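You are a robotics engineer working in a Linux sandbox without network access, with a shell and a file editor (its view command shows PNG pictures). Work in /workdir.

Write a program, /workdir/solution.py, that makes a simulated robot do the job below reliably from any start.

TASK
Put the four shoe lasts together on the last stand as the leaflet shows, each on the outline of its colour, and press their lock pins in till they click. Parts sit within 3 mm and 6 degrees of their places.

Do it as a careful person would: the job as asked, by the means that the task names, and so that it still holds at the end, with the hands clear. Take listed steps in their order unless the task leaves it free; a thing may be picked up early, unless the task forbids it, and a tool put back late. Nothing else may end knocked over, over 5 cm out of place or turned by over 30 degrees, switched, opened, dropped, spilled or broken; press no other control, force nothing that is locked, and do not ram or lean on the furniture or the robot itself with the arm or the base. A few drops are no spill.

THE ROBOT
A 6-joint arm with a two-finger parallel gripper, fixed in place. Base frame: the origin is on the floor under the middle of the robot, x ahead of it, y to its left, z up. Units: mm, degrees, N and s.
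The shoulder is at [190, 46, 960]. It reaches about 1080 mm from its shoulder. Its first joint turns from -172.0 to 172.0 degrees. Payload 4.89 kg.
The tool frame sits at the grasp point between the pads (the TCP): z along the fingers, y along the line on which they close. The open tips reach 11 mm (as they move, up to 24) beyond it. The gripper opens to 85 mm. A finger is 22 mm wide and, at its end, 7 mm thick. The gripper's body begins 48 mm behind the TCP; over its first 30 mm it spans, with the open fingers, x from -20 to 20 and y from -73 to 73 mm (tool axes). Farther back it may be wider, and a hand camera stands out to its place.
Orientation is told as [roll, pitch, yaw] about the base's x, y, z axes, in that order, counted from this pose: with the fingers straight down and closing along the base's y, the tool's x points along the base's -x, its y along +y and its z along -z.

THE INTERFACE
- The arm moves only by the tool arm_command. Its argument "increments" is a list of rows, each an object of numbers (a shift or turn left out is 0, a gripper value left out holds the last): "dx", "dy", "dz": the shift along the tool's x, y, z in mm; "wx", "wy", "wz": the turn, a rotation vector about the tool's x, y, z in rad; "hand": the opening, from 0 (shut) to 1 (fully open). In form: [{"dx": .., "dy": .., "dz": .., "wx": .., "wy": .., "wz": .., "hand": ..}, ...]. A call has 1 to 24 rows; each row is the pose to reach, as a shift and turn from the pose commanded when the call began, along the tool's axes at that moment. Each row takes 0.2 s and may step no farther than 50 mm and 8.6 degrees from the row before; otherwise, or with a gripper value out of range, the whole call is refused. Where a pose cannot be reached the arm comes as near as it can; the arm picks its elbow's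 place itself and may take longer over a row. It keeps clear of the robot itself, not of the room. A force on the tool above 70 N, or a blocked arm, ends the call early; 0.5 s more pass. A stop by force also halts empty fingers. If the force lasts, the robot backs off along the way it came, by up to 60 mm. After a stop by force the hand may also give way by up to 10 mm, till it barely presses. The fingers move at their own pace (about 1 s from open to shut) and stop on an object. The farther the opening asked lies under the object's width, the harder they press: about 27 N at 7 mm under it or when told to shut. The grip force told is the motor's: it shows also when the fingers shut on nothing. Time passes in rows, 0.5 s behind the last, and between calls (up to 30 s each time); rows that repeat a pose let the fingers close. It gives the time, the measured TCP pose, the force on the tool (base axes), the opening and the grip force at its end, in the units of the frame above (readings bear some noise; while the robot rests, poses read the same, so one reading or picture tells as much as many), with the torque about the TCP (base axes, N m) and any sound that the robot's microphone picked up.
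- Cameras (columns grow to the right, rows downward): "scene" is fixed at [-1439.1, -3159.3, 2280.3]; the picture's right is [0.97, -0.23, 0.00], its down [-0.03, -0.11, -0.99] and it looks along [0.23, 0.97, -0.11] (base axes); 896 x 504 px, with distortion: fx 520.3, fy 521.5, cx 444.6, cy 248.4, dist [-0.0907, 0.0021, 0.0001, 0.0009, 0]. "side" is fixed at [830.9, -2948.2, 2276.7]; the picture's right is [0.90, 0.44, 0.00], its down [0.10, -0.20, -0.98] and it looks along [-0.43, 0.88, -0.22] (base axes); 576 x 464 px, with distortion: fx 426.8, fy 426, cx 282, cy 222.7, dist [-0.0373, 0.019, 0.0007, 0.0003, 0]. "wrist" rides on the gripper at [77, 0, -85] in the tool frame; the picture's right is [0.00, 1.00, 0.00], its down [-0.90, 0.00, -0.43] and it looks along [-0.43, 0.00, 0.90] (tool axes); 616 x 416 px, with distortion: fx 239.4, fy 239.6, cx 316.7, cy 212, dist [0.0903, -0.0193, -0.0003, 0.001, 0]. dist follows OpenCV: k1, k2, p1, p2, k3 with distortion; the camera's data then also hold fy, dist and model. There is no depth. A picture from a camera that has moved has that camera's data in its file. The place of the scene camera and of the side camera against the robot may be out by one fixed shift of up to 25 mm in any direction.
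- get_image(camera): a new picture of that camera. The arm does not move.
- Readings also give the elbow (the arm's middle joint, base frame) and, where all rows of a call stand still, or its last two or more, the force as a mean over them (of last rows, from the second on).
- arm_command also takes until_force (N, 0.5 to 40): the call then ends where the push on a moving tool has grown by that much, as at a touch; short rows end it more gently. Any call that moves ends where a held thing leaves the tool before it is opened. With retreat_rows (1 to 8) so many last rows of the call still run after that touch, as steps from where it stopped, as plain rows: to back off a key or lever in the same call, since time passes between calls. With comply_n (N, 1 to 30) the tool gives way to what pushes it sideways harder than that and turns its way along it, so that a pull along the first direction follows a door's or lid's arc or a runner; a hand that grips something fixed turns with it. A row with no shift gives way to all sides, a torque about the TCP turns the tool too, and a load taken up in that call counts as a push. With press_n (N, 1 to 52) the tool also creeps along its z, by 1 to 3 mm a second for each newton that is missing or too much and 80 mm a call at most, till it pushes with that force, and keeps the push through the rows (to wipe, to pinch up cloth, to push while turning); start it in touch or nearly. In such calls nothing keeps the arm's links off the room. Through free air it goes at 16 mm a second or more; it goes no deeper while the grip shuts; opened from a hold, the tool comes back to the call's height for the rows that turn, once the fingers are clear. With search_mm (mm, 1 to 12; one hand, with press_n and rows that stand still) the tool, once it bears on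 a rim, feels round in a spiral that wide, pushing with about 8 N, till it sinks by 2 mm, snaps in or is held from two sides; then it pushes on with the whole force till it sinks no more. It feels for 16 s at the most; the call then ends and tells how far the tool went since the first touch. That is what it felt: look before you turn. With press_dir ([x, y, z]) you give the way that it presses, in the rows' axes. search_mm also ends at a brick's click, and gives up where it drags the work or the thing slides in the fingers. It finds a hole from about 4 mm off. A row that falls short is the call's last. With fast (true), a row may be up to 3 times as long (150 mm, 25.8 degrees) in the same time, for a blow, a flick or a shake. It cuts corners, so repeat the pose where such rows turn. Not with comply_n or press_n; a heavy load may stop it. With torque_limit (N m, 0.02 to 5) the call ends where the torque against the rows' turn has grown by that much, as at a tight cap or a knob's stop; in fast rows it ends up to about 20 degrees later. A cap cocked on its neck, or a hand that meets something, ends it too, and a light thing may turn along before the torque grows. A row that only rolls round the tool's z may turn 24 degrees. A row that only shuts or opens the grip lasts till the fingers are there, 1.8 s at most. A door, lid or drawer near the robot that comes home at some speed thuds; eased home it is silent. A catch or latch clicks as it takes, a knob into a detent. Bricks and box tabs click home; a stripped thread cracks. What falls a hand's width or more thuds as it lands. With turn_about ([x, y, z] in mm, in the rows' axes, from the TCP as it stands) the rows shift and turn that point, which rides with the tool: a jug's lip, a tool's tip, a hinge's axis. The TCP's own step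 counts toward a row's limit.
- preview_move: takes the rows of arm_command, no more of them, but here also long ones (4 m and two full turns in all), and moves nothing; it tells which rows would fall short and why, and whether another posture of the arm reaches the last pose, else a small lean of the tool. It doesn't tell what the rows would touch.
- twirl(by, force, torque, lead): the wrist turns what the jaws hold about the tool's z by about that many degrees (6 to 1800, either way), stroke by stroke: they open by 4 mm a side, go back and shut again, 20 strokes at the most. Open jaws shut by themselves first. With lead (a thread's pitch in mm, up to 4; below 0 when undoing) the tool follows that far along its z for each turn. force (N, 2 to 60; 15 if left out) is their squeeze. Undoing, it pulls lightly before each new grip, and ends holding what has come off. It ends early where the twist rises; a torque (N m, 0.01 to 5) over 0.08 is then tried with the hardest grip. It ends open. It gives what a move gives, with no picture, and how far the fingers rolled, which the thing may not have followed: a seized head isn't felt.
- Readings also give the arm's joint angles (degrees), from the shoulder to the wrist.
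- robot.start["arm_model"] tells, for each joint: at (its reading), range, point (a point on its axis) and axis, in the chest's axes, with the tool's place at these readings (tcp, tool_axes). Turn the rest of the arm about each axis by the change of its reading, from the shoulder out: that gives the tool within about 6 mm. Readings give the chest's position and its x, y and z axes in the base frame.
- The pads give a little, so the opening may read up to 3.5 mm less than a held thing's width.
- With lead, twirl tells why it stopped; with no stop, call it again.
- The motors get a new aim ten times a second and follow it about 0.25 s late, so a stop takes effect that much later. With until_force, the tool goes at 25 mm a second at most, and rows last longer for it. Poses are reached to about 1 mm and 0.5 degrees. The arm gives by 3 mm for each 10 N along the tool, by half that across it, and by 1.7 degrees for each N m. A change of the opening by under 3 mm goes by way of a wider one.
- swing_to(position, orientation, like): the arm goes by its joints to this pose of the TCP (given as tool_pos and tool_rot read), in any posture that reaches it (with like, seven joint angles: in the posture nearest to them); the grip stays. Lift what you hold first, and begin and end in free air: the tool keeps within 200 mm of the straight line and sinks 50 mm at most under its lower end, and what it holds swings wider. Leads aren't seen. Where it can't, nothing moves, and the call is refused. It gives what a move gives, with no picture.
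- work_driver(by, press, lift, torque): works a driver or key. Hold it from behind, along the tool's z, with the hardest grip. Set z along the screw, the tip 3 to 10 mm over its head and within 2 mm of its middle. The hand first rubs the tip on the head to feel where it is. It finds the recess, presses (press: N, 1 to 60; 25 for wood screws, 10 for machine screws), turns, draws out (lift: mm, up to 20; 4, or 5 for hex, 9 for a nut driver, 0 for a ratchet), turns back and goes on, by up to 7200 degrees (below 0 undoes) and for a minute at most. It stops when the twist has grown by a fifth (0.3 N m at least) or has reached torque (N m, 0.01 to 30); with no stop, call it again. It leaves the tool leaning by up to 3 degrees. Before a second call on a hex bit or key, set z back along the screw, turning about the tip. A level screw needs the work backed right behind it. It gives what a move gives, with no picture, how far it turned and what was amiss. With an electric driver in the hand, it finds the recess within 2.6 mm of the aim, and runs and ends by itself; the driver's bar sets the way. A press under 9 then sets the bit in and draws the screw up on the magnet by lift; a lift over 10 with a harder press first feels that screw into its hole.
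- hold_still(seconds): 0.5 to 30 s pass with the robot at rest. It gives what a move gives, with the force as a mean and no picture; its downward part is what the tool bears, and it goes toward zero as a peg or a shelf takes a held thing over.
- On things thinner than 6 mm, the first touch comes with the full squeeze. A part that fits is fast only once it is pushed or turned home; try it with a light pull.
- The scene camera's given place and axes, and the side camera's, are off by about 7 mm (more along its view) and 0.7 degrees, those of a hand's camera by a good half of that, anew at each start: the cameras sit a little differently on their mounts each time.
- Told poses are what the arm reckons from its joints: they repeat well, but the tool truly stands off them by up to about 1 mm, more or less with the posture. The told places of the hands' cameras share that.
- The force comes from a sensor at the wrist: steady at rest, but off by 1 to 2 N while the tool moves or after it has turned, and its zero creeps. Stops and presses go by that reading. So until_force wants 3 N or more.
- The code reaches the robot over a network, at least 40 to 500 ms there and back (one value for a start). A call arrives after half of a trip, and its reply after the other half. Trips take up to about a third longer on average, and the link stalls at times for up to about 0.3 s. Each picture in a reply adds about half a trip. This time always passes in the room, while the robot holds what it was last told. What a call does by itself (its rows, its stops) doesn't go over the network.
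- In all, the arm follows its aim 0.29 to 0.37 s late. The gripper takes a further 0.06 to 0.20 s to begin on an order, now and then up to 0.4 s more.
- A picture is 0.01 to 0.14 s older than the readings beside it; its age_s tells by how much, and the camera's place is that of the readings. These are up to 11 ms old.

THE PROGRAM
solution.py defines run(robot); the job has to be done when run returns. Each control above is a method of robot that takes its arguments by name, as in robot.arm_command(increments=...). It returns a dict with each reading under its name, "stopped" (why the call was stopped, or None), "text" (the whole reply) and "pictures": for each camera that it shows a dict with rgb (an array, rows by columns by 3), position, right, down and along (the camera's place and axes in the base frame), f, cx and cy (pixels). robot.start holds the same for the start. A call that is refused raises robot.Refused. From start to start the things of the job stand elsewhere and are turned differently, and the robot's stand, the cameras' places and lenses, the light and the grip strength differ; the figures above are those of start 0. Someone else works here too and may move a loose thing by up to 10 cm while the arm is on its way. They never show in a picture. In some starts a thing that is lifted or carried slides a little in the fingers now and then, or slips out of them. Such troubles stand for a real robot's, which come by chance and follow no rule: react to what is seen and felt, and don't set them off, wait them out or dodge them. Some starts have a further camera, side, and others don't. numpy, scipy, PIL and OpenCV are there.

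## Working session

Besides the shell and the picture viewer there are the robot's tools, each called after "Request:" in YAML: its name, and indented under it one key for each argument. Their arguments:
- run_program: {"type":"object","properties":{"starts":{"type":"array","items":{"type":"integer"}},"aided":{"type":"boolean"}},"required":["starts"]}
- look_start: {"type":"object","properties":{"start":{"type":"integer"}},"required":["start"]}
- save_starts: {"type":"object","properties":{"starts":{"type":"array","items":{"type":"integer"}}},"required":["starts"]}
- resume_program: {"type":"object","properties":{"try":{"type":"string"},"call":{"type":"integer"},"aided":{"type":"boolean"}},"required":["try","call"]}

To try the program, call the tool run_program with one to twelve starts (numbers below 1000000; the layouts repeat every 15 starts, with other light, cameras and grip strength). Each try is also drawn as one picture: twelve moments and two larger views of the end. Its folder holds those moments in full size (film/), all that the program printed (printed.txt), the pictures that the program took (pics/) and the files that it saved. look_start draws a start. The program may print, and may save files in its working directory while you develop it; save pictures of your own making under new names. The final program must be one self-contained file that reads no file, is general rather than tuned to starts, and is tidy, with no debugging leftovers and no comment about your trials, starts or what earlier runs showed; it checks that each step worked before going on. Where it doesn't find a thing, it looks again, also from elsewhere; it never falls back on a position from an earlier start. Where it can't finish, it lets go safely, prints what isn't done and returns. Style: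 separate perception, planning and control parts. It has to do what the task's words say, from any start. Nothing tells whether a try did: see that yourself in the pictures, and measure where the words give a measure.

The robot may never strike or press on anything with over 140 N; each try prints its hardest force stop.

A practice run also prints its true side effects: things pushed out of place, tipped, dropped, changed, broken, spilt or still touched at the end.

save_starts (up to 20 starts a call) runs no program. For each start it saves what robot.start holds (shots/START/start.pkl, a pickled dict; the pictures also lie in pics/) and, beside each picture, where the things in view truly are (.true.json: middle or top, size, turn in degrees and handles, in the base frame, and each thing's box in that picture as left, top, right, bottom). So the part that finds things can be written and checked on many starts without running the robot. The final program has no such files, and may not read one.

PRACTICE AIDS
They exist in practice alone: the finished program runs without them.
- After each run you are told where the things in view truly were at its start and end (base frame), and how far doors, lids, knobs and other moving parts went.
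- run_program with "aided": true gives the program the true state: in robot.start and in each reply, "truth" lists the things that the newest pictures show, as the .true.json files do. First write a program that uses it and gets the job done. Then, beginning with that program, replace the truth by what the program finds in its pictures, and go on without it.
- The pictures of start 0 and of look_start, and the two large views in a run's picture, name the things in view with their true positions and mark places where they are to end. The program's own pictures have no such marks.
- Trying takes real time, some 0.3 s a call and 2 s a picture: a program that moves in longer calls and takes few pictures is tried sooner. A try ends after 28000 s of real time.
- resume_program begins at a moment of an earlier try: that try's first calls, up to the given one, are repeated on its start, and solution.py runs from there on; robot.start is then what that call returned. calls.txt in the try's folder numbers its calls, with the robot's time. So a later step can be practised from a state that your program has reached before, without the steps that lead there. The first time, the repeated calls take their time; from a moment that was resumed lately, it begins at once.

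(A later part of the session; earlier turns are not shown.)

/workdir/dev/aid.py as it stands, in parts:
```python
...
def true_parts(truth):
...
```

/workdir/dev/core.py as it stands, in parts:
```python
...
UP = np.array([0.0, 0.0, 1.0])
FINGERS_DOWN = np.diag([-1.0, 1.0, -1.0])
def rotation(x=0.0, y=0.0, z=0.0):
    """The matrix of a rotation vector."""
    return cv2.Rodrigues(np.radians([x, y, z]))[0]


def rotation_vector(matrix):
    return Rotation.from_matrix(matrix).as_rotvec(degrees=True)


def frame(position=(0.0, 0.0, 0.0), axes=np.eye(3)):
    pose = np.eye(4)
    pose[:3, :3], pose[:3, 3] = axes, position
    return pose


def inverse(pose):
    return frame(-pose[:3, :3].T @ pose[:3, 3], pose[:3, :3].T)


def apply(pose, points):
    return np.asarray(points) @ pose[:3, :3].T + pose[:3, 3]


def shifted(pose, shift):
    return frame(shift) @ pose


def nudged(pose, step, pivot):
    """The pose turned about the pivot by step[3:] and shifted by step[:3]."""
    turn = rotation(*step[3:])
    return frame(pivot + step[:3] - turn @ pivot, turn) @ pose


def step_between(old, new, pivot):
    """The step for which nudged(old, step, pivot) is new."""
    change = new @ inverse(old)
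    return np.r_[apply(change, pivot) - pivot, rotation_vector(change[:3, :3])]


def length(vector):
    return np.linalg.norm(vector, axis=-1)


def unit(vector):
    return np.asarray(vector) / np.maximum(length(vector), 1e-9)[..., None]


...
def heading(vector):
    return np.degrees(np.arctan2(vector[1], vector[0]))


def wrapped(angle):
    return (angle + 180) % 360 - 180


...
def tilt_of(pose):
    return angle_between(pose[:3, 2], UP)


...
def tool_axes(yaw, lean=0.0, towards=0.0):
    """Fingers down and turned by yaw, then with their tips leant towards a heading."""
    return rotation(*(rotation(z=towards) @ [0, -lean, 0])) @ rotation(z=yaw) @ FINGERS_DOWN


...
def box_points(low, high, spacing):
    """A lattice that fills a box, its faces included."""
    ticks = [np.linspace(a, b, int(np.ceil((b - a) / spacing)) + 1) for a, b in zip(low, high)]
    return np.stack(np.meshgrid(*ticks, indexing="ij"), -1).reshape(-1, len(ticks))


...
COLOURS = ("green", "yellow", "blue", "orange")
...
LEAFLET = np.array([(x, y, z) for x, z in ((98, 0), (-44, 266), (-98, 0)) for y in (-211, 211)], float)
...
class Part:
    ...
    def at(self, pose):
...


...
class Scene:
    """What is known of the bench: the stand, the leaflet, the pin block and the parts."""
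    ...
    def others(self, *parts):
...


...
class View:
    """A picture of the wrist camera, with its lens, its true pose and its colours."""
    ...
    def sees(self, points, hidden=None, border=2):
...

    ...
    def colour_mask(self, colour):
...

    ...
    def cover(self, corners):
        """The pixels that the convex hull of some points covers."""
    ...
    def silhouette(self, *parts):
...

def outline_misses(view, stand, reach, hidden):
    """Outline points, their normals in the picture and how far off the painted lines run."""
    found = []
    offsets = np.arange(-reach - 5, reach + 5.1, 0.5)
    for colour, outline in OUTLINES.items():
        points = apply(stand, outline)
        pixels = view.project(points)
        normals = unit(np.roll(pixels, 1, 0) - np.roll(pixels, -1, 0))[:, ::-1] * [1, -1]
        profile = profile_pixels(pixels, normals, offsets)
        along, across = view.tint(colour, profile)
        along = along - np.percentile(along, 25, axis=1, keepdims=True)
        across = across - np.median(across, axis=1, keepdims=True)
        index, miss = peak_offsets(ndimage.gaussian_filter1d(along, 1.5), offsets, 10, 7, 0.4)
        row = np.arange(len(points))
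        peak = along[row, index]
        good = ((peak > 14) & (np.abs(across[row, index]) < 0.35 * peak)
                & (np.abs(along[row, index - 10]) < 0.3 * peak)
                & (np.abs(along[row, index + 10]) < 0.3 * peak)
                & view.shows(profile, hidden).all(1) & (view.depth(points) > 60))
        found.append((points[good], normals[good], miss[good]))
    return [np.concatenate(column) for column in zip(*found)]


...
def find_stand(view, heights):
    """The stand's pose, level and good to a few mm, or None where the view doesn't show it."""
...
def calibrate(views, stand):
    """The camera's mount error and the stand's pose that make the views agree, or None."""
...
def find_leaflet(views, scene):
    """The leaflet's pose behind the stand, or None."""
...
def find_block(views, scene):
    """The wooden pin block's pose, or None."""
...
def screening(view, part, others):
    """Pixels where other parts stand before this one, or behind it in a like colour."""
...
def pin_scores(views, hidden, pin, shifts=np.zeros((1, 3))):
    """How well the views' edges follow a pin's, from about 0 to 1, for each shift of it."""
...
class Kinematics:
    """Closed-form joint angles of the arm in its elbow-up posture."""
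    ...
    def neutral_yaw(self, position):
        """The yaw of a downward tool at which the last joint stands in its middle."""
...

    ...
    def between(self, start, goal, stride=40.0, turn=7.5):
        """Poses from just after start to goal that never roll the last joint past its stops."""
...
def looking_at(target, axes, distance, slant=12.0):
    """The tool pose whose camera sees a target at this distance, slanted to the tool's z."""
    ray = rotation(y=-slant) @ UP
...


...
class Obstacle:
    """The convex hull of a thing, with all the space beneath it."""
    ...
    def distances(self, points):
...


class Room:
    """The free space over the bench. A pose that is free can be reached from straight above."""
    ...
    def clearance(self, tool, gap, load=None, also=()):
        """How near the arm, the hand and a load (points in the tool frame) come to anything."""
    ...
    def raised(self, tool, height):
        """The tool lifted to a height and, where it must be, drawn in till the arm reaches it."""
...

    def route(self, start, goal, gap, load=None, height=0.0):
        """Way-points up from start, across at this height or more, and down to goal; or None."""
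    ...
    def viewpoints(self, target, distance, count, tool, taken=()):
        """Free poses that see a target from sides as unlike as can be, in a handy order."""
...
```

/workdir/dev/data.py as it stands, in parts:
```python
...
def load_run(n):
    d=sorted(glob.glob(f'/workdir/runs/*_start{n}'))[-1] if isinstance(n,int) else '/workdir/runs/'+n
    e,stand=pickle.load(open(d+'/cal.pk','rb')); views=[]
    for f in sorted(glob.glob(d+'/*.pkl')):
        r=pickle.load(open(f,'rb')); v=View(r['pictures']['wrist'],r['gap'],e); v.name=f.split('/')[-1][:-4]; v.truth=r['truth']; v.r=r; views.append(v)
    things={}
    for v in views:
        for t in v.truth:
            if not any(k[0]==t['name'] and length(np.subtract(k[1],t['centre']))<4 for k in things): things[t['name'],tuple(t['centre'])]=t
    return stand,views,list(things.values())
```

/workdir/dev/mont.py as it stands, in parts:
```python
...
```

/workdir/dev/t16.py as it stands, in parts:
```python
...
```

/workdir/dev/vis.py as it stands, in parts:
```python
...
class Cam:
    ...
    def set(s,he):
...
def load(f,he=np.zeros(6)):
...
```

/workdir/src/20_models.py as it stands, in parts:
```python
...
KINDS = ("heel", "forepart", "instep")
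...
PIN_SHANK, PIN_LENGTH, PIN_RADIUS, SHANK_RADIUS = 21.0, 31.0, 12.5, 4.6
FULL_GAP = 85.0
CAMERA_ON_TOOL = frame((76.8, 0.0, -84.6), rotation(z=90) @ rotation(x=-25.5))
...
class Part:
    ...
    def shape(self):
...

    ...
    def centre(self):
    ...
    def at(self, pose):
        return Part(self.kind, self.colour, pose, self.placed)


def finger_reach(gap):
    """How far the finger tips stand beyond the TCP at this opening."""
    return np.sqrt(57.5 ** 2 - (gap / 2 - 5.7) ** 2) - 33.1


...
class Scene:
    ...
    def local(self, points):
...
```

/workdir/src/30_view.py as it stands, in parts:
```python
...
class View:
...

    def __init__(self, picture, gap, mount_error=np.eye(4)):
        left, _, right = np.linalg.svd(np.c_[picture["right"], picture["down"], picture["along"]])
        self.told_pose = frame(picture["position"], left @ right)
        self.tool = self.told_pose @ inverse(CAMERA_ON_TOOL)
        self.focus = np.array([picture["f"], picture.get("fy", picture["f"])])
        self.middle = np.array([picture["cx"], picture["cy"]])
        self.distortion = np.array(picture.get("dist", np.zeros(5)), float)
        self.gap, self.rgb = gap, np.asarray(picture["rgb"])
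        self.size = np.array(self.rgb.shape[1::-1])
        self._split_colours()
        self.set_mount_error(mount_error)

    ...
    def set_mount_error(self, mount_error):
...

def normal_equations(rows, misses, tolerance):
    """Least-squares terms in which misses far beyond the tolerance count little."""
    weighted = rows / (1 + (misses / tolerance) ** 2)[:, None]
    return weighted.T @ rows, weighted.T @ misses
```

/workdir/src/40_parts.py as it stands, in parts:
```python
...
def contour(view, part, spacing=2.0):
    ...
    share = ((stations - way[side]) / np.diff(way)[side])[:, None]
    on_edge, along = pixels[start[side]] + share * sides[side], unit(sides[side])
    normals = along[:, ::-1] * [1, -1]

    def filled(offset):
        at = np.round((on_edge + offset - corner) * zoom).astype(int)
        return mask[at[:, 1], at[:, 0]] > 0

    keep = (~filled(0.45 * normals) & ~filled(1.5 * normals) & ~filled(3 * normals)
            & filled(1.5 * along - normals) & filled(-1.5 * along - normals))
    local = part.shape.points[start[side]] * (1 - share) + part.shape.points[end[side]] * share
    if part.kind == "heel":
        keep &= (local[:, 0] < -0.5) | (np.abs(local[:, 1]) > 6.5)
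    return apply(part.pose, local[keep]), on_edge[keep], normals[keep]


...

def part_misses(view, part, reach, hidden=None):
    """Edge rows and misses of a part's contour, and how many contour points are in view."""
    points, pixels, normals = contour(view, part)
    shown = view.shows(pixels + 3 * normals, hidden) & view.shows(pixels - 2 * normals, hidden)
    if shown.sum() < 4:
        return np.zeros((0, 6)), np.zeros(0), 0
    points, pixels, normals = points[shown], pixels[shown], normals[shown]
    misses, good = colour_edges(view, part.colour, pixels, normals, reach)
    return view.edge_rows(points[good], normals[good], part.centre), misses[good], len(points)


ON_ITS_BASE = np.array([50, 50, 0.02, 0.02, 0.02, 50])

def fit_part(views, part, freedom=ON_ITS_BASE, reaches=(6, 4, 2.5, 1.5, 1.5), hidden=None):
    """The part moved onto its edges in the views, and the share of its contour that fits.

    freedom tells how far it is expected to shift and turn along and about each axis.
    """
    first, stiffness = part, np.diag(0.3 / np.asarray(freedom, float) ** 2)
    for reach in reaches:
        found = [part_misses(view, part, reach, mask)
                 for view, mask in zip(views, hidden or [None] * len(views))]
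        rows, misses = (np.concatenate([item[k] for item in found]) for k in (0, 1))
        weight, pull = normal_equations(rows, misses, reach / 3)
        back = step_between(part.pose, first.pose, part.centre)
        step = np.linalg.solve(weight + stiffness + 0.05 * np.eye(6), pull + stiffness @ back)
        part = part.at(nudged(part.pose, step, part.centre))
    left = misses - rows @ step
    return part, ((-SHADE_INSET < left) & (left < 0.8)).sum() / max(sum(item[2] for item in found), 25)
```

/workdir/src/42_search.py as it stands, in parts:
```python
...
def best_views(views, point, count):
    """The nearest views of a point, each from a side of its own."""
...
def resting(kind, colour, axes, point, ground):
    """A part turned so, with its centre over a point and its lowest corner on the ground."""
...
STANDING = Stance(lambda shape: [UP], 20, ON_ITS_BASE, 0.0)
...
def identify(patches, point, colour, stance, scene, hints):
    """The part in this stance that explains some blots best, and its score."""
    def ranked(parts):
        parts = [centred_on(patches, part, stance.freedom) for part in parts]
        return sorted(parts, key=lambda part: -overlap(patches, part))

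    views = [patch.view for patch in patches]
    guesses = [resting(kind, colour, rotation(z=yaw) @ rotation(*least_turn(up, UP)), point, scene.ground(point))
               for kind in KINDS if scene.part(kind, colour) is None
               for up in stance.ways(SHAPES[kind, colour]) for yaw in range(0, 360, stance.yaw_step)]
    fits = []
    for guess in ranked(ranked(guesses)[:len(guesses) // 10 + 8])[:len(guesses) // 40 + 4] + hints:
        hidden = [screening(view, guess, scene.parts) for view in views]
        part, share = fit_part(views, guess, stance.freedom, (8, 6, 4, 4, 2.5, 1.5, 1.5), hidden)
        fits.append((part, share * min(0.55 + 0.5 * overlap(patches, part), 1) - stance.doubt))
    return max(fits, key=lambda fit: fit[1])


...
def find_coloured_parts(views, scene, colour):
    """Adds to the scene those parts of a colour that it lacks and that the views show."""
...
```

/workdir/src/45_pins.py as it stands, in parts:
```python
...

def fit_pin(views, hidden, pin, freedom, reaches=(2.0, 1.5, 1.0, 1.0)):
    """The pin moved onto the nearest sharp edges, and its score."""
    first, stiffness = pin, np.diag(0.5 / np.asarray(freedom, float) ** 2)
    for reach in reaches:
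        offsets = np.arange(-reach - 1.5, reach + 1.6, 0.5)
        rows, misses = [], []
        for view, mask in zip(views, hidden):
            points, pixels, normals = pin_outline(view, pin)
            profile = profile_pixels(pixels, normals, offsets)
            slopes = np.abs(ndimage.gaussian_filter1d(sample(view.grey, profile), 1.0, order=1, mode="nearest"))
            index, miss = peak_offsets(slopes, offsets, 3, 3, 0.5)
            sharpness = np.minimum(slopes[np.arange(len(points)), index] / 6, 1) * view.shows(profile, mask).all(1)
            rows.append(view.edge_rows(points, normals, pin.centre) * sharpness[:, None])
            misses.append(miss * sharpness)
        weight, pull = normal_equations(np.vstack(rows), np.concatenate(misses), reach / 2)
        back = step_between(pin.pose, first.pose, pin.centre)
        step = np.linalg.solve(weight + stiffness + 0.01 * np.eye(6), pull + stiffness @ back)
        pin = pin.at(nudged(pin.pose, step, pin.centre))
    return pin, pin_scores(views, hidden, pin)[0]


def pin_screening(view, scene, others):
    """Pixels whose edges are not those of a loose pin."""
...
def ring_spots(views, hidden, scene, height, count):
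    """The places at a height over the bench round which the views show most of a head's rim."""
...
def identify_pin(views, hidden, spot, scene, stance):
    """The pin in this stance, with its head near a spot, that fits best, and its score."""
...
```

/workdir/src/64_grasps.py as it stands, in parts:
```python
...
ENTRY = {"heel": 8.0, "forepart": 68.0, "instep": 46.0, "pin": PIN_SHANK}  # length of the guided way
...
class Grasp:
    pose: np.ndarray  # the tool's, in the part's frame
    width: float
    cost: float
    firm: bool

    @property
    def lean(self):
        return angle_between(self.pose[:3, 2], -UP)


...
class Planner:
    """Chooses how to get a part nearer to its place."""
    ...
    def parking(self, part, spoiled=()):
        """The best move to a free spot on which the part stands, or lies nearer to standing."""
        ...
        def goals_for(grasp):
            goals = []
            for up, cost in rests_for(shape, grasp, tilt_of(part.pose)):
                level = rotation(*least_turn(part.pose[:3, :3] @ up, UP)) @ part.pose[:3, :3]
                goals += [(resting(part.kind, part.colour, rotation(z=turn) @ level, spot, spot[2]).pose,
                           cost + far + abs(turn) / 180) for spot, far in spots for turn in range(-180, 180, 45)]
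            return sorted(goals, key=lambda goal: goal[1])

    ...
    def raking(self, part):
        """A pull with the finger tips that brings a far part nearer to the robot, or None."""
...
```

```bash
cd /workdir/dev; python t16.py 4 instep orange 40 | sed 's/np.float64//g' | cut -c1-80 | sort -k8 | awk '{print $1,$2,$3,$4,$(NF-4),$(NF-3),$(NF-2)}' | head -0;  python t16.py 4 instep orange 40 | sed 's/np.float64//g; s/\[.*\]//; s/goal.*//' | paste -sd'|'; cd ..; ls runs/010_start49/*.pkl | tr '\n' ' '; python dev/mont.py 2 1.2 1 runs/010_start49/008_survey.pkl runs/010_start49/*leaflet.pkl runs/010_start49/000_first.pkl
```

```text
 1009.6025665567907 -105.22400149290429|c8.7 l30 ax-180 w28.0  pick -20.0 None |c8.9 l30 ax-153 w30.2  pick -5.1 None |c9.3 l38 ax153 w28.8  pick -39.9 None |c9.4 l30 ax0 w28.0  pick -20.0 None |c9.6 l30 ax27 w30.2  pick -4.6 None |c9.8 l38 ax-27 w28.8  pick -39.9 None |c9.9 l38 ax-180 w29.0  pick -18.5 None |c10.1 l38 ax-153 w31.1  pick -3.3 None |c10.6 l38 ax-126 w29.9  pick 12.4 ((51.91592197547408), (1.7286422836436497)) |c10.7 l38 ax0 w29.0  pick -inf None |c10.8 l38 ax27 w31.1  pick -2.3 None |c10.8 l46 ax153 w29.7  pick -45.3 None |c11.0 l38 ax54 w29.9  pick 14.6 ((51.91592197547408), (1.7286422836436497)) |c11.1 l46 ax-126 w29.7  pick 15.1 ((73.68901923513191), (0.21148666411997707)) |c11.3 l46 ax-27 w29.7  pick -45.3 None |c11.5 l46 ax54 w29.7  pick 17.0 ((73.68901923513191), (0.21148666411997707)) |c11.7 l54 ax-126 w29.8  pick 11.2 ((61.7996873080491), 0.0) |c11.9 l54 ax153 w30.7  pick -49.2 None |c12.2 l54 ax54 w29.8  pick 19.1 ((61.7996873080491), 0.0) |c12.2 l54 ax-153 w32.3  pick -2.9 None |c12.3 l46 ax-153 w32.4  pick -2.4 None |c12.4 l54 ax-27 w30.7  pick -49.2 None |c12.5 l46 ax-180 w30.8  pick -18.7 None |c12.9 l54 ax27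 w32.3  pick -3.1 None |c13.0 l46 ax27 w32.4  pick -2.8 None |c13.0 l54 ax-180 w31.1  pick -28.8 None |c13.2 l46 ax0 w30.8  pick -inf None |c13.8 l54 ax0 w31.1  pick -inf None 
runs/010_start49/000_first.pkl runs/010_start49/001_cal.pkl runs/010_start49/002_cal.pkl runs/010_start49/003_cal.pkl runs/010_start49/004_cal.pkl runs/010_start49/005_cal.pkl runs/010_start49/006_cal.pkl runs/010_start49/007_cal.pkl runs/010_start49/008_survey.pkl runs/010_start49/009_survey.pkl runs/010_start49/010_survey.pkl runs/010_start49/011_survey.pkl runs/010_start49/012_survey.pkl runs/010_start49/013_survey.pkl runs/010_start49/014_survey.pkl runs/010_start49/015_leaflet.pkl runs/010_start49/016_leaflet.pkl runs/010_start49/017_pin.pkl runs/010_start49/018_pin.pkl runs/010_start49/019_pin.pkl 
```

View /workdir/m.png

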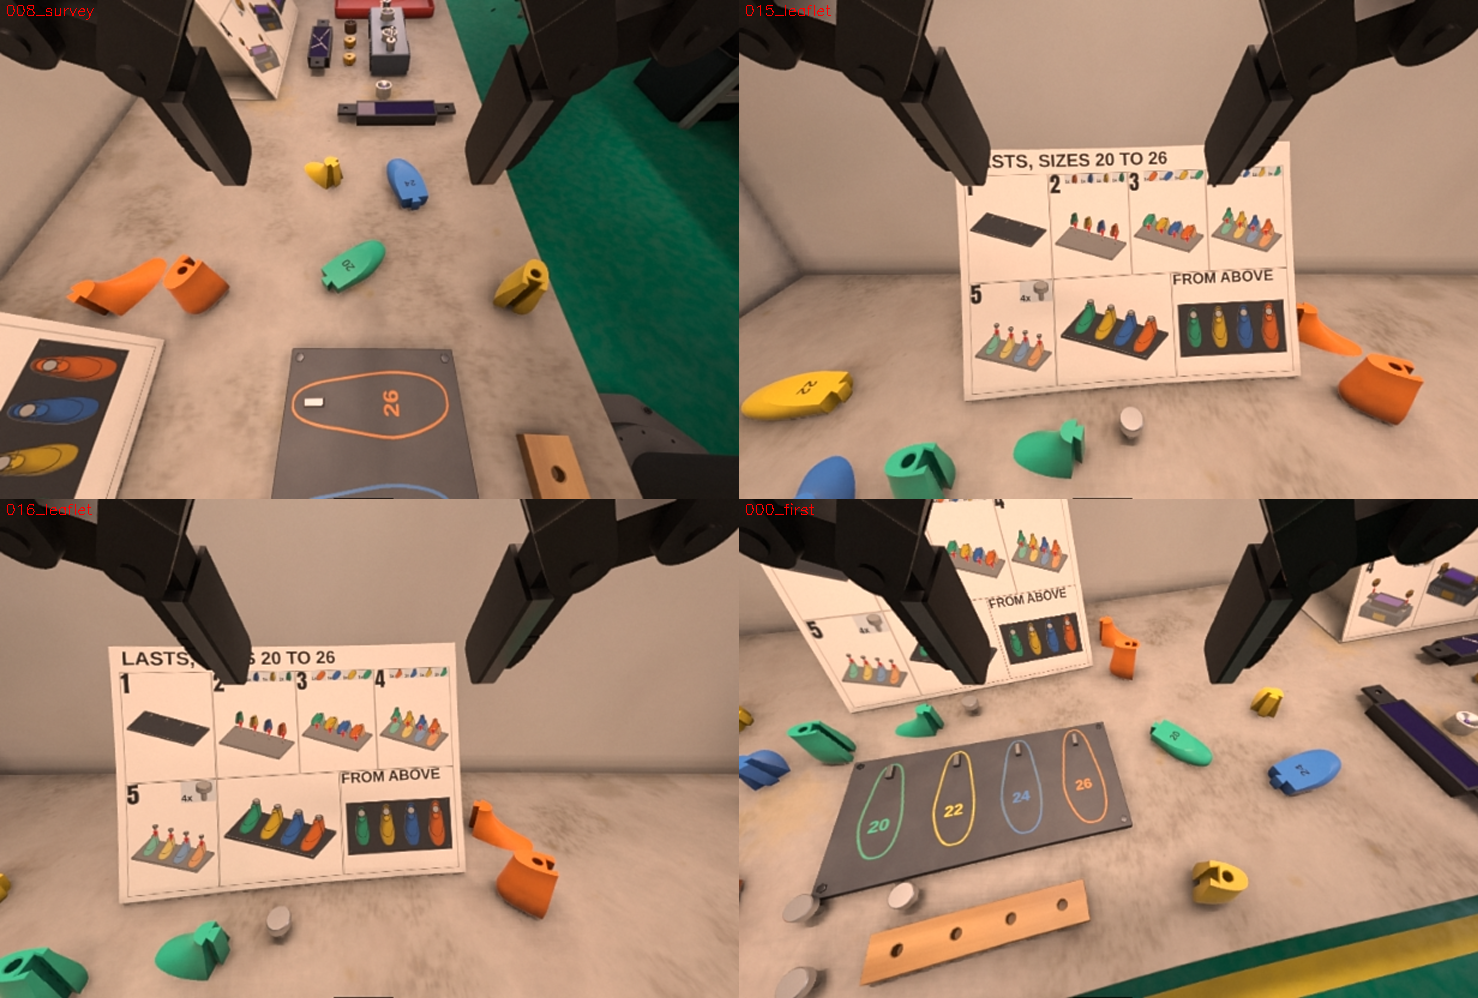

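```bash
cd /workdir; ls runs/007_start27 | grep -v pkl; ls runs/007_start27/pics | head -8; df -h . | tail -1; cat > dev/t18.py <<'E'
from data import *
for n in range(0,15,2):
    st=pickle.load(open(f'/workdir/shots/{n}/start.pkl','rb')); v=View(st['pictures']['wrist'],85)
    pose=frame(st['tool_pos'],Rotation.from_euler("xyz", st["tool_rot"], degrees=True).as_matrix()@FINGERS_DOWN); print(step_between(pose,v.tool,pose[:3,3]),v.size,v.focus)
# colour share of true parts, pin scores in close views
sh=[];ps=[];pf=[]
for n in range(45,60):
    stand,views,things=load_run(n); sc=Scene(stand); sc.parts=true_parts(things)
    sc.leaflet=find_leaflet([v for v in views if 'leaflet' in v.name][:1],sc)
    for v in views[::2]+views[-3:]:
        masks={c:v.colour_mask(c) for c in COLOURS}; cl=v.cover(apply(sc.leaflet,LEAFLET))
        for p in sc.parts:
            if length(p.centre-v.eye)>420 or not v.sees(p.centre): continue
            hid=screening(v,p,sc.others(p))|cl
            if p.kind=='pin':
                if p.tilt or not v.sees(p.points,hid).all(): continue
                shifts=np.c_[box_points((-4.5,-4.5),(4.5,4.5),0.75),np.zeros(169)]
                q=p.at(shifted(p.pose,(45,-30,0)))
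                ps.append((length(p.centre-v.eye),pin_scores([v],[hid],p,shifts).max(),pin_scores([v],[hid],q,shifts).max(),n)); continue
            s=v.silhouette(p); vis=s&~hid&~v.hand
            if vis.sum()>max(150,0.5*s.sum()): sh.append((masks[p.colour][vis].mean(),n,v.name,p.colour,p.kind))
sh.sort(); print(len(sh),[(round(float(a[0]),2),)+a[1:] for a in sh[:8]],np.percentile([a[0] for a in sh],[1,5,25,50]))
ps=np.array(ps)
for a,b in ((0,230),(230,320),(320,420)):
    k=(ps[:,0]>a)&(ps[:,0]<b); print(a,b,k.sum(),'true',np.percentile(ps[k,1],[0,5,25,50]),'false',np.percentile(ps[k,2],[50,75,95,100]))
E
cd dev; python t18.py
```

```text
cal.pk
calls.txt
film
film.png
pics
printed.txt
solution.py
000_scene.json
000_scene.png
000_wrist.json
000_wrist.png
003_wrist.json
003_wrist.png
006_wrist.json
006_wrist.png
/dev/vda        252G  2.3G   79G   3% /
[-0.23  0.02 -0.23 -0.02  0.02  0.07] [616 416] [239.4 239.6]
[ 0.17 -0.31 -0.03  0.11  0.02 -0.05] [616 416] [239.4 239.6]
[ 0.97  0.11 -0.53  0.05  0.02  0.03] [616 416] [239.4 239.6]
[-0.71  0.19 -0.31 -0.14  0.01  0.01] [616 416] [239.4 239.6]
[-0.24 -0.13 -0.15  0.02  0.06 -0.  ] [616 416] [239.4 239.6]
[-1.58  0.31 -0.96 -0.06  0.12 -0.  ] [616 416] [239.4 239.6]
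[-0.12 -0.29 -0.02 -0.12  0.01 -0.  ] [616 416] [239.4 239.6]
[ 0.51 -0.24 -0.18 -0.01  0.06 -0.06] [616 416] [239.4 239.6]
400 [(0.48, 54, '019_pin', 'yellow', 'instep'), (0.73, 53, '000_first', 'orange', 'heel'), (0.74, 50, '008_survey', 'orange', 'instep'), (0.74, 56, '008_survey', 'yellow', 'heel'), (0.78, 51, '012_survey', 'green', 'heel'), (0.78, 50, '000_first', 'yellow', 'heel'), (0.79, 45, '017_pin', 'orange', 'heel'), (0.81, 49, '019_pin', 'green', 'heel')] [0.77 0.86 0.92 0.94]
0 230 83 true [0.39 0.46 0.51 0.55] false [0.06 0.1  0.21 0.26]
230 320 25 true [0.25 0.26 0.38 0.42] false [0.05 0.07 0.1  0.2 ]
320 420 131 true [0.21 0.32 0.43 0.52] false [0.05 0.08 0.18 0.27]
```

```bash
cd /workdir && python - <<'E'
s=open('src/30_view.py').read()
s=s.replace("def __init__(self, picture, gap, mount_error=np.eye(4)):","def __init__(self, picture, tool, gap, mount_error):").replace("        self.tool = self.told_pose @ inverse(CAMERA_ON_TOOL)\n","")
s=s.replace("self.gap, self.rgb = gap, np","self.tool, self.gap, self.rgb = tool, gap, np")
s=s.replace('''def normal_equations(''','''def stiffness_of(freedom, axes):
    """The weight matrix of a pose that may shift and turn by so much along and about these axes."""
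    both = np.kron(np.eye(2), axes)
    return both @ np.diag(0.3 / np.asarray(freedom, float) ** 2) @ both.T


def normal_equations(''')
open('src/30_view.py','w').write(s)
s=open('src/40_parts.py').read()
s=s.replace("def fit_part(views, part, freedom=ON_ITS_BASE, reaches=(6, 4, 2.5, 1.5, 1.5), hidden=None):","def fit_part(views, hidden, part, freedom, reaches=(6, 4, 2.5, 1.5, 1.5), axes=np.eye(3)):")
s=s.replace("np.diag(0.3 / np.asarray(freedom, float) ** 2)","stiffness_of(freedom, axes)")
s=s.replace('''        found = [part_misses(view, part, reach, mask)
                 for view, mask in zip(views, hidden or [None] * len(views))]''','''        found = [part_misses(view, part, reach, mask) for view, mask in zip(views, hidden)]''').replace("reach, hidden=None):","reach, hidden):")
s=s.replace("    def filled(offset)","    def solid(offset)").replace("filled(0.45","solid(0.45").replace("filled(1.5","solid(1.5").replace("filled(3","solid(3").replace("filled(-1.5","solid(-1.5")
open('src/40_parts.py','w').write(s)
s=open('src/42_search.py').read()
s=s.replace("fit_part(views, guess, stance.freedom, (8, 6, 4, 4, 2.5, 1.5, 1.5), hidden)","fit_part(views, hidden, guess, stance.freedom, (8, 6, 4, 4, 2.5, 1.5, 1.5))")
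open('src/42_search.py','w').write(s)
s=open('src/45_pins.py').read()
s=s.replace("reaches=(2.0, 1.5, 1.0, 1.0)):","reaches=(2.0, 1.5, 1.0, 1.0), axes=np.eye(3)):").replace("np.diag(0.5 / np.asarray(freedom, float) ** 2)","stiffness_of(freedom, axes)")
s+='''def find_pins(views, scene):
    """Adds to the scene the pins that it lacks and that the views show; returns doubtful spots."""
    hidden = [pin_screening(view, scene, scene.parts) for view in views]
    doubtful = []
    for spot in ring_spots(views, hidden, scene, PIN_LENGTH - 1, 8 - len(scene.pins)):
        chosen = best_views(views, spot, 5)
        if chosen and len(scene.pins) < len(COLOURS):
            masks = [hidden[views.index(view)] for view in chosen]
            pin, score = identify_pin(chosen, masks, spot, scene, STANDING)
            if score > 0.25:
                scene.parts.append(pin)
            else:
                doubtful.append(spot)
    return doubtful


'''
open('src/45_pins.py','w').write(s)
s=open('src/64_grasps.py').read()
a=s.index("                goals += [(resting("); b=s.index("            return sorted(goals")
s=s[:a]+'''                for turn in range(-180, 180, 45):
                    axes = rotation(z=turn + heading(self.scene.stand[:3, 1]) - heading(level[:, 1])) @ level
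                    goals += [(resting(part.kind, part.colour, axes, spot, spot[2]).pose, cost + far + (turn / 100) ** 2)
                              for spot, far in spots]
'''+s[b:]
open('src/64_grasps.py','w').write(s)
s=open('src/20_models.py').read()
s=s.replace('''    @property
    def pins(self):''','''    def occupant(self, kind, colour):
        """The part that has been fitted in this place, or None."""
        place = self.place(kind, colour)[:3, 3]
        return next((part for part in self.parts
                     if part.placed and part.kind == kind and length(part.pose[:3, 3] - place) < 20), None)

    @property
    def pins(self):''')
s=s.replace('''        return Part(self.kind, self.colour, pose, self.placed)
''','''        return Part(self.kind, self.colour, pose, self.placed)

    def offset(self, pose):
        """How far, at most, any point of the part is from where this pose would have it."""
        points = UP * [[0], [PIN_LENGTH]] if self.kind == "pin" else self.shape.hull
        return length(apply(pose, points) - apply(self.pose, points)).max()
''')
open('src/20_models.py','w').write(s)
s=open('dev/data.py').read()
s=s.replace("View(r['pictures']['wrist'],r['gap'],e)","View(r['pictures']['wrist'],r['pose'],r['gap'],e)")
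open('dev/data.py','w').write(s)
E
cat > src/48_track.py <<'E'
# ======================================================================================
# Perception: keeping track of known parts
# ======================================================================================

FITS = 0.55  # the least score at which a part counts as seen
SQUEEZED = np.array([4, 4, 0.3, 0.5, 0.5, 6])
HELD_FAST = np.array([0.1, 0.1, 0.03, 0.05, 0.05, 0.2])
SLIDING = np.array([8, 0.5, 8, 0.7, 12, 1.5])


def refit(views, part, scene, others, freedom, axes=np.eye(3)):
    """Any part moved onto its edges in the views, and a score near 1 where it fits them well."""
    hidden = [screening(view, part, others) | behind_leaflet(view, part, scene) for view in views]
    if part.kind != "pin":
        return fit_part(views, hidden, part, freedom, axes=axes)
    span = np.minimum(2 * np.asarray(freedom[:3]), 6)
    shifts = box_points(-span, span, 0.8) @ axes.T
    nearer = part.at(shifted(part.pose, shifts[pin_scores(views, hidden, part, shifts).argmax()]))
    pin, score = fit_pin(views, hidden, nearer, freedom, axes=axes)
    return pin, 1.8 * score


def behind_leaflet(view, part, scene):
    """Pixels in which the leaflet hides a part, or could lend it colours."""
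    if scene.leaflet is None or Obstacle(scene.leaflet, LEAFLET).distances(part.centre[None])[0] > 110:
        return False
    return view.cover(apply(scene.leaflet, LEAFLET))


def in_hand(view, part, scene, others, usual):
    """A held part where the view shows it, or None; usual is the score it had when gripped."""
    axes = view.tool[:3, :3]
    steady, score = refit([view], part, scene, others, HELD_FAST, axes)
    if score > 0.8 * usual:
        return steady
    pads = apply(view.tool, (0, 0, finger_reach(view.gap) - 5))
    guesses = [part.at(nudged(part.pose, np.r_[-sunk * UP, turn * axes[:, 1]], pads))
               for sunk in (0, 5, 10) for turn in (0, -7, 7, -15, 15, -25, 25, -40, 40)]
    fits = [refit([view], guess, scene, others, SLIDING, axes) for guess in guesses]
    slid, better = max(fits, key=lambda fit: fit[1] - part.offset(fit[0].pose) / 200)
    if score > max(better - 0.12, 0.4):
        return steady
    return slid if better > 0.4 else None


def is_gone(views, part, scene):
    """Whether a view that should show a part plainly shows none there."""
    votes = []
    for view in views:
        distance = length(part.centre - view.eye)
        if distance < (260 if part.kind == "pin" else 420) and view.sees(part.centre):
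            hidden = screening(view, part, scene.others(part)) | behind_leaflet(view, part, scene)
            shown = view.sees(part.points, hidden).mean()
            if part.kind == "pin" and shown > 0.95:
                votes.append(refit([view], part, scene, scene.others(part), ON_ITS_BASE)[1] < 0.36)
            elif part.kind != "pin" and shown > 0.6:
                pixels = view.silhouette(part) & ~hidden & ~view.hand
                votes.append(view.colour_mask(part.colour)[pixels].mean() < 0.45)
    return sum(votes) > len(votes) / 2


E
cat > src/70_arm.py <<'E'
# ======================================================================================
# Control: the arm
# ======================================================================================

class Arm:
    """Sends poses to the robot and keeps its latest readings."""

    MOST_ROWS = 24

    def __init__(self, robot):
        self.robot = robot
        self.kinematics = Kinematics(robot.start)
        self.mount_error = np.eye(4)
        self.clicks = 0
        self._read(robot.start)
        self.aim = self.pose

    def _read(self, reply):
        axes = Rotation.from_euler("xyz", reply["tool_rot"], degrees=True).as_matrix()
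        self.pose = frame(reply["tool_pos"], axes @ FINGERS_DOWN)
        self.gap = float(reply["finger_gap"])
        self.clicks += any(word in str(reply.get("heard")) for word in ("snap", "click"))
        return reply

    def follow(self, poses, gap=None, **options):
        """Runs through the poses; tells whether the arm got to the end."""
        for first in range(0, len(poses), self.MOST_ROWS):
            batch = poses[first:first + self.MOST_ROWS]
            rows = []
            for pose in batch:
                change = inverse(self.aim) @ pose
                values = np.r_[change[:3, 3], np.radians(rotation_vector(change[:3, :3]))]
                rows.append(dict(zip(("dx", "dy", "dz", "wx", "wy", "wz"), np.round(values, 6).tolist())))
                if gap is not None:
                    rows[-1]["hand"] = float(np.clip(gap / FULL_GAP, 0, 1))
            reply = self._read(self.robot.arm_command(increments=rows, **options))
            if reply["stopped"] or "out of reach" in reply["text"]:
                self.aim = self.pose
                return False
            self.aim = batch[-1]
        return True

    def move(self, goals, strides=(40.0,), gap=None, **options):
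        """Goes through the goals in straight lines, with a row's stride for each; the last holds on."""
        poses = [self.aim]
        for goal, stride in zip(goals, itertools.chain(strides, itertools.repeat(strides[-1]))):
            poses += self.kinematics.between(poses[-1], goal, stride)
        return self.follow(poses[1:] + poses[-1:], gap, **options)

    def trimmed(self, goal):
        """The aim that gets the tool to a goal, if it misses it as it misses its aim now."""
        return goal @ inverse(self.pose) @ self.aim

    def lower(self, goal, force):
        """Goes to a goal, slowly at the end, unless something pushes back first."""
        goal = self.trimmed(goal)
        way = self.aim[:3, 3] - goal[:3, 3]
        if length(way) < 14:
            return self.move([goal], (2.0,), until_force=force)
        return self.move([shifted(goal, 10 * unit(way)), goal], (5.0, 2.0), until_force=force)

    def grip(self, gap):
        self.follow([self.aim], gap)

    def look(self):
        picture = self.robot.get_image(camera="wrist")["pictures"]["wrist"]
        return View(picture, self.pose, self.gap, self.mount_error)


E
cat > src/72_job.py <<'E'
# ======================================================================================
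# Control: looking round
# ======================================================================================

class Mishap(Exception):
    """A step went wrong in a way that a new look and a new plan may mend."""


class CannotFinish(Exception):
    pass


BENCH_HEIGHTS = np.arange(690, 820, 12)
# Views of the stand (yaw, lean, distance) and of the bench beside it (place along it, yaw).
STAND_VIEWS = ((0, -12, 300), (80, 28, 280), (90, -5, 360), (0, 28, 250),
               (-80, 28, 280), (-90, -5, 360), (-165, 0, 380))
BENCH_VIEWS = ((230, -90), (430, -90), (380, 0), (-380, 0), (-430, 90), (-230, 90))


class Lookout:
    """Takes the camera round and keeps the scene up to date."""

    def __init__(self, arm):
        self.arm, self.kinematics = arm, arm.kinematics
        self.scene = None
        self.leads = []

    def room(self, *without):
        return Room(self.scene, self.kinematics, without)

    def travel(self, goal, gap=FULL_GAP):
        """Takes the empty hand to a pose, over the tops of all parts."""
        way = self.room().route(self.arm.aim, goal, FULL_GAP, height=self.scene.stand[2, 3] + 115)
        if way is None:
            raise Mishap("there is no free way for the hand")
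        if length((way[0] - self.arm.aim)[:3, 3]) > 1 and self.arm.gap < gap - 3:
            self.arm.move(way[:1], (25.0,))
        if not self.arm.move(way, gap=gap):
            raise Mishap("the arm was stopped on its way")

    def look_at(self, target, distance, count, taken=()):
        views = list(taken)
        for pose in self.room().viewpoints(target, distance, count, self.arm.aim, taken):
            self.travel(pose)
            views.append(self.arm.look())
        return views

    def _overviews(self, poses):
        views = []
        for pose in poses:
            if self.room().clearance(pose, FULL_GAP) > 15:
                self.travel(pose)
                views.append(self.arm.look())
        return views

    def _facing(self, point, yaw, lean, distance):
        turn = heading(-self.scene.stand[:3, 0]) + yaw
        return looking_at(apply(self.scene.stand, point), tool_axes(turn, lean, turn), distance)

    def _find_stand(self):
        self.arm.move([frame((*self.arm.aim[:2, 3], max(self.arm.aim[2, 3], 1100)), self.arm.aim[:3, :3])])
        for reach, bearing in itertools.product((560, 680, 450), (-12, -45, 20, 55, -80)):
            spot = self.kinematics.base * [1, 1, 0] + rotation(z=bearing) @ [reach, 0, 1060]
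            self.arm.move([frame(spot, tool_axes(bearing, 10, bearing))], gap=FULL_GAP)
            view = self.arm.look()
            stand = find_stand(view, BENCH_HEIGHTS)
            if stand is not None:
                self.scene = Scene(stand)
                return view
        raise CannotFinish("the last stand was not found")

    def _find_leaflet(self):
        views = []
        for y in (0, -120, 120):
            views += self._overviews([self._facing((-190, y, 110), 0, 35, 350)])
            self.scene.leaflet = find_leaflet(views[-1:], self.scene) if views else None
            if self.scene.leaflet is not None:
                return views[-1]
        raise CannotFinish("the leaflet was not found")

    def begin(self):
        """Finds the stand, learns how the camera sits on the hand and surveys the bench."""
        views, leaflet_view = [self._find_stand()], self._find_leaflet()
        for turn in (0, 25):
            views += self._overviews([self._facing((35, 0, 0), yaw + turn, *rest) for yaw, *rest in STAND_VIEWS])
            calibration = calibrate(views, self.scene.stand)
            if calibration is not None:
                break
        else:
            raise CannotFinish("the stand's outlines could not be measured")
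        self.arm.mount_error, self.scene.stand = calibration
        for view in views + [leaflet_view]:
            view.set_mount_error(self.arm.mount_error)
        self.scene.leaflet = find_leaflet([leaflet_view], self.scene)
        self.survey(views + [leaflet_view])

    def survey(self, views, turn=0):
        views = views + self._overviews([self._facing((20, y, -12), yaw + turn, 8, 380) for y, yaw in BENCH_VIEWS])
        self.scene.block = find_block(views, self.scene)
        self.update(views)

    def lose(self, part):
        """Forgets where a part is, and notes to look round there."""
        self.scene.parts.remove(part)
        self.leads.insert(0, np.r_[part.centre[:2], self.scene.stand[2, 3]])

    def verify(self, views):
        gone = [part for part in self.scene.parts if is_gone(views, part, self.scene)]
        for part in gone:
            self.lose(part)
        return not gone

    def update(self, views):
        self.verify(views)
        for colour in COLOURS:
            find_coloured_parts(views, self.scene, colour)
        if len(self.scene.pins) < len(COLOURS):
            self.leads += find_pins(views, self.scene)

    def follow_leads(self):
        """Looks closely at the places where missing parts may be."""
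        visited = []
        while self.leads and len(self.scene.parts) < len(STAGES) * len(COLOURS) and len(visited) < 4:
            lead = self.leads.pop(0)
            if all(length(lead - place) > 50 for place in visited):
                visited.append(lead)
                self.update(self.look_at(lead, 240, 3))
        self.leads = []


# ======================================================================================
# Control: handling parts
# ======================================================================================

class Handler:
    """Carries out one planned move, checking each step."""

    def __init__(self, lookout, move):
        self.lookout, self.arm, self.scene = lookout, lookout.arm, lookout.scene
        self.move, self.part = move, move.part
        self.others = self.scene.others(self.part)
        self.room = lookout.room(self.part)
        self.held, self.usual = None, 1.0

    def approach(self):
        """Looks at the part from just above and comes down round it."""
        part, grasp = self.part, self.move.grasp
        tool = part.pose @ grasp.pose
        self.lookout.travel(self.room.raised(tool, tool[2, 3] + 85))
        view = self.arm.look()
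        if not self.lookout.verify([view]):
            raise Mishap("something has been moved")
        seen, score = refit([view], part, self.scene, self.others, ON_ITS_BASE)
        if score < FITS:
            self.lookout.lose(part)
            raise Mishap("the part is not as it was")
        moved, part.pose = part.offset(seen.pose), seen.pose
        if moved > 3:
            raise Mishap("the part has shifted")
        tool = part.pose @ grasp.pose
        self.arm.grip(self.move.gap)
        if not (self.arm.move([shifted(tool, 45 * UP), shifted(tool, 6 * UP)], (10.0,), until_force=6)
                and (self.arm.lower(tool, 5) or length((self.arm.pose - tool)[:3, 3]) < 2.5)):
            self.abandon("the fingers met something")

    def grip(self):
        self.arm.grip(0)
        view = self.arm.look()
        seen, score = refit([view], self.part, self.scene, self.others, SQUEEZED)
        if abs(self.arm.gap - self.move.grasp.width) > 7 or score < 0.4:
            self.arm.grip(self.move.gap)
            self.abandon("the grip is not as planned")
        self.held, self.usual = inverse(view.tool) @ seen.pose, score

    def withdraw(self):
        self.held = None
        self.arm.move([self.room.raised(self.arm.aim, self.arm.aim[2, 3] + rise) for rise in (30, 80)], (15.0, 30.0))

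    def abandon(self, reason):
        self.withdraw()
        self.lookout.lose(self.part)
        raise Mishap(reason)

    def check_hold(self):
        """Looks how the part sits in the fingers now; tells how far it has slid."""
        self.part.pose = self.arm.pose @ self.held
        if self.arm.gap < 6:
            self.abandon("the part slipped out of the fingers")
        seen = in_hand(self.arm.look(), self.part, self.scene, self.others, self.usual)
        if seen is None:
            return 0.0
        slid, self.part.pose = self.part.offset(seen.pose), seen.pose
        self.held = inverse(self.arm.pose) @ seen.pose
        return slid

    def carry_over(self, pose):
        """Carries the part to a pose in free air, and makes up for any slide in the fingers."""
        for _ in range(3):
            load = apply(self.held, self.part.shape.hull)
            way = self.room.route(self.arm.aim, pose @ inverse(self.held), self.arm.gap, load)
            if way is None:
                raise Mishap("there is no free way for the part")
            arrived = self.arm.move(way, (15.0, 30.0))
            if self.check_hold() < 3 and arrived:
                return

    def release(self):
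        grasp = Grasp(inverse(self.held), self.arm.gap, 0.0, False)
        opening = self.room.opening(self.part.at(shifted(self.part.pose, 3 * UP)), grasp)
        self.arm.grip(opening[0] if opening else self.arm.gap + 10)
        self.withdraw()

    def set_down(self, goal, force):
        """Lowers the part till it bears; tells how far above its goal that was."""
        tool = goal @ inverse(self.held)
        self.arm.lower(shifted(tool, -2.5 * UP), force)
        return self.arm.pose[2, 3] - tool[2, 3]

    def park(self):
        self.grip()
        self.carry_over(shifted(self.move.goal, 22 * UP))
        self.set_down(self.move.goal, 4)
        self.part.pose = self.move.goal
        self.release()

    def rake(self):
        stroke = (self.move.goal - self.part.pose)[:3, 3]
        self.arm.move([shifted(self.arm.aim, stroke)], (6.0,), until_force=10)
        self.arm.move([shifted(self.arm.aim, -5 * unit(stroke))])
        self.part.pose = self.move.goal
        self.withdraw()
        self.lookout.lose(self.part)

    def fit(self):
        self.grip()
        goal, entry = self.move.goal, ENTRY[self.part.kind]
        self.carry_over(shifted(goal, (entry + 20) * UP))
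        for shift in ((0, 0), (0, 0), (1.5, 0), (-1.5, 0), (0, 1.5), (0, -1.5)):
            aim = shifted(goal, goal[:3, :2] @ shift)
            above = shifted(aim, (entry + 4) * UP) @ inverse(self.held)
            if (self.arm.lower(above, 5) and self.arm.lower(above, 5)
                    and self.arm.lower(shifted(above, -11 * UP), 6) and self.check_hold() < 2.5):
                self.set_down(aim, 8)
                self.check_hold()
                self.release()
                self.part.pose, self.part.placed = goal, True
                return
            self.arm.move([shifted(self.arm.aim, (above[2, 3] + 14 - self.arm.aim[2, 3]) * UP)], (5.0,))
            self.check_hold()
        raise CannotFinish("a part would not go in")


# ======================================================================================
# Control: the job
# ======================================================================================

STAGES = KINDS + ("pin",)


class Job:
    def __init__(self, robot):
        self.arm = Arm(robot)
        self.lookout = Lookout(self.arm)
        self.clicked = set()

    def choose(self, kind):
        scene = self.lookout.scene
        planner = Planner(scene, self.arm.kinematics)
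        open_places = [colour for colour in COLOURS if scene.occupant(kind, colour) is None]
        jobs = [(part, part.colour or min(open_places, key=lambda c: length(scene.place(kind, c)[:3, 3] - part.centre)))
                for part in scene.parts if part.kind == kind and not part.placed]
        for plan in (planner.fitting, lambda part, _: planner.parking(part), lambda part, _: planner.raking(part), planner.clearing):
            moves = list(filter(None, itertools.starmap(plan, jobs)))
            if moves:
                return min(moves, key=lambda move: move.cost)

    def press(self, point, force):
        tool = frame(point + UP * finger_reach(0), tool_axes(self.arm.kinematics.neutral_yaw(point)))
        self.lookout.travel(shifted(tool, 30 * UP), gap=0)
        self.arm.grip(0)
        self.arm.lower(shifted(tool, 8 * UP), 5)
        self.arm.move([shifted(self.arm.aim, -(10 + force / 2) * UP)], (2.0,), until_force=force)
        self.arm.move([shifted(tool, 30 * UP)], (15.0,))

    def inspect(self):
        return self.lookout.look_at(apply(self.lookout.scene.stand, (20, 0, 20)), 260, 3)

    def work(self):
        self.lookout.begin()
        scene = self.lookout.scene
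        for _ in range(45):
            try:
                self.lookout.follow_leads()
                kind = next((kind for kind in STAGES for colour in COLOURS if scene.occupant(kind, colour) is None), None)
                if kind is None:
                    return
                move = self.choose(kind)
                if move is None:
                    raise CannotFinish("no move")
                handler = Handler(self.lookout, move)
                handler.approach()
                getattr(handler, move.action)()
                if kind == "pin" and move.part.placed:
                    self.press(apply(move.goal, UP * PIN_LENGTH), 20)
                if all(scene.occupant(kind, colour) for colour in COLOURS):
                    self.inspect()
            except Mishap as mishap:
                print(mishap)


def run(robot):
    job = Job(robot)
    try:
        job.work()
    except CannotFinish as reason:
        print("Not done:", reason)
E
cat > dev/log.py <<'E'


# ---------------- development harness ----------------
import pickle, time, traceback, sys, builtins
np.set_printoptions(precision=1, suppress=True, linewidth=200)
LOG = open('log.txt', 'w'); REC = []; JOB = []; EVENTS = []
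def log(*a): builtins.print(*a, file=LOG, flush=True)
def print(*a): EVENTS.append('%d:' % len(REC) + ' '.join(map(str, a))); log('!!', *a)
def pname(p): return (p.colour or '_')[0] + p.kind[0]
def _scene(): return JOB[0].lookout.scene if JOB else None
def caller(k=2): return '<'.join(f.name for f in traceback.extract_stack()[-k - 1::-1][:5] if f.name not in ('w', 'follow', 'move', 'work', 'run', '_follow'))
def _wrap(owner, name, after):
    old = getattr(owner, name) if owner else globals()[name]
    def w(*a, **k):
        t = time.process_time(); r = old(*a, **k); after(r, time.process_time() - t, *a, **k); return r
    setattr(owner, name, w) if owner else globals().__setitem__(name, w)
_wrap(Job, '__init__', lambda r, t, self, robot: JOB.append(self))
_wrap(Arm, '_read', lambda r, t, self, reply: setattr(self, 'reply', reply))
def _f(r, t, self, poses, gap=None, **o):
    sc = _scene(); q = self.reply; self.ncall = getattr(self, 'ncall', 0) + 1
    log('   ', caller(), 't%.0f' % q['t'], sc.local(self.pose[:3, 3]) if sc else '', 'short', step_between(poses[-1], self.pose, self.pose[:3, 3]), 'F', np.array(q['contact_force']), 'gap', self.gap, q['grasp_force'], (q['stopped'] or '')[11:48], q.get('heard') or '', 'OUTOFREACH' * ('out of reach' in q['text']))
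_wrap(Arm, 'follow', _f)
def _look(self):
    r = self.robot.get_image(camera="wrist"); pic = r["pictures"]["wrist"]; sc = _scene()
    REC.append(dict(pic={k: v for k, v in pic.items() if k != 'rgb'}, png=cv2.imencode('.png', np.asarray(pic['rgb']))[1], pose=self.pose, gap=self.gap, mount=self.mount_error, truth=r.get('truth', []), who=caller(1), t=self.reply['t'],
                    scene=sc and dict(stand=sc.stand, leaflet=sc.leaflet, block=sc.block, parts=[(p.kind, p.colour, p.pose, p.placed) for p in sc.parts])))
    log('  LOOK', len(REC) - 1, caller(1))
    return View(pic, self.pose, self.gap, self.mount_error)
Arm.look = _look
def _truth(p):
    mid = apply(p.pose, (p.shape.points.min(0) + p.shape.points.max(0)) / 2)
    ts = [t for t in REC[-1]['truth'] if p.kind in t['name'] and (p.colour or 'lock') in t['name']]
    if not ts: return ''
    t = min(ts, key=lambda t: length(t['centre'] - mid))
    return 'TRUE-me %s yaw %.0f tilt %s/%.0f' % (t['centre'] - mid, wrapped(t['yaw'] - heading(p.pose[:3, 0])) * (p.kind != 'pin'), t['tilt'], tilt_of(p.pose))
def _r(r, t, views, part, *a, **k):
    c = caller()
    if not c.startswith(('is_gone', '<listcomp')) and not (c.startswith('in_hand') and a[2] is SLIDING): log('  refit', c, pname(part), 'score %.2f' % r[1], step_between(part.pose, r[0].pose, part.centre), _truth(r[0]))
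_wrap(None, 'refit', _r)
_wrap(None, 'in_hand', lambda r, t, view, part, *a, **k: (r is None or part.offset(r.pose) > 1.5) and print('slid', pname(part), r and step_between(part.pose, r.pose, part.centre), _truth(r or part)))
_wrap(Handler, '__init__', lambda r, t, self, lo, m: log('MOVE', m.action, pname(m.part), _scene().local(m.part.centre), 'tilt %.0f cost %.1f lean %.0f width %.1f gap %.0f' % (tilt_of(m.part.pose), m.cost, m.grasp.lean, m.grasp.width, m.gap), 'axis', m.grasp.pose[:3, 1], 'tip', apply(m.grasp.pose, (0, 0, finger_reach(m.grasp.width)))))
_wrap(Lookout, 'update', lambda r, t, self, *a, **k: log('UPDATE %.1fs' % t, len(self.scene.parts), ' '.join('%s%s' % (pname(p), '*' if p.placed else '/%d' % tilt_of(p.pose) if tilt_of(p.pose) > 2 else '') for p in self.scene.parts), [self.scene.local(l) for l in self.leads]))
_run = run
def run(robot):
    try: _run(robot)
    except Exception: print('CRASH', traceback.format_exc()[-600:])
    pickle.dump(REC, open('rec.pk', 'wb'))
    sc = _scene()
    builtins.print('placed', sc and sum(p.placed for p in sc.parts), 'clicks', JOB[0].arm.clicks, 'looks', len(REC), 't', JOB[0].arm.reply['t'], 'cpu %.0f' % time.process_time(), '|', ' | '.join(e[:34] for e in EVENTS)[-500:])
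E
./build.sh dev/log.py
```

```text
(no output)
```

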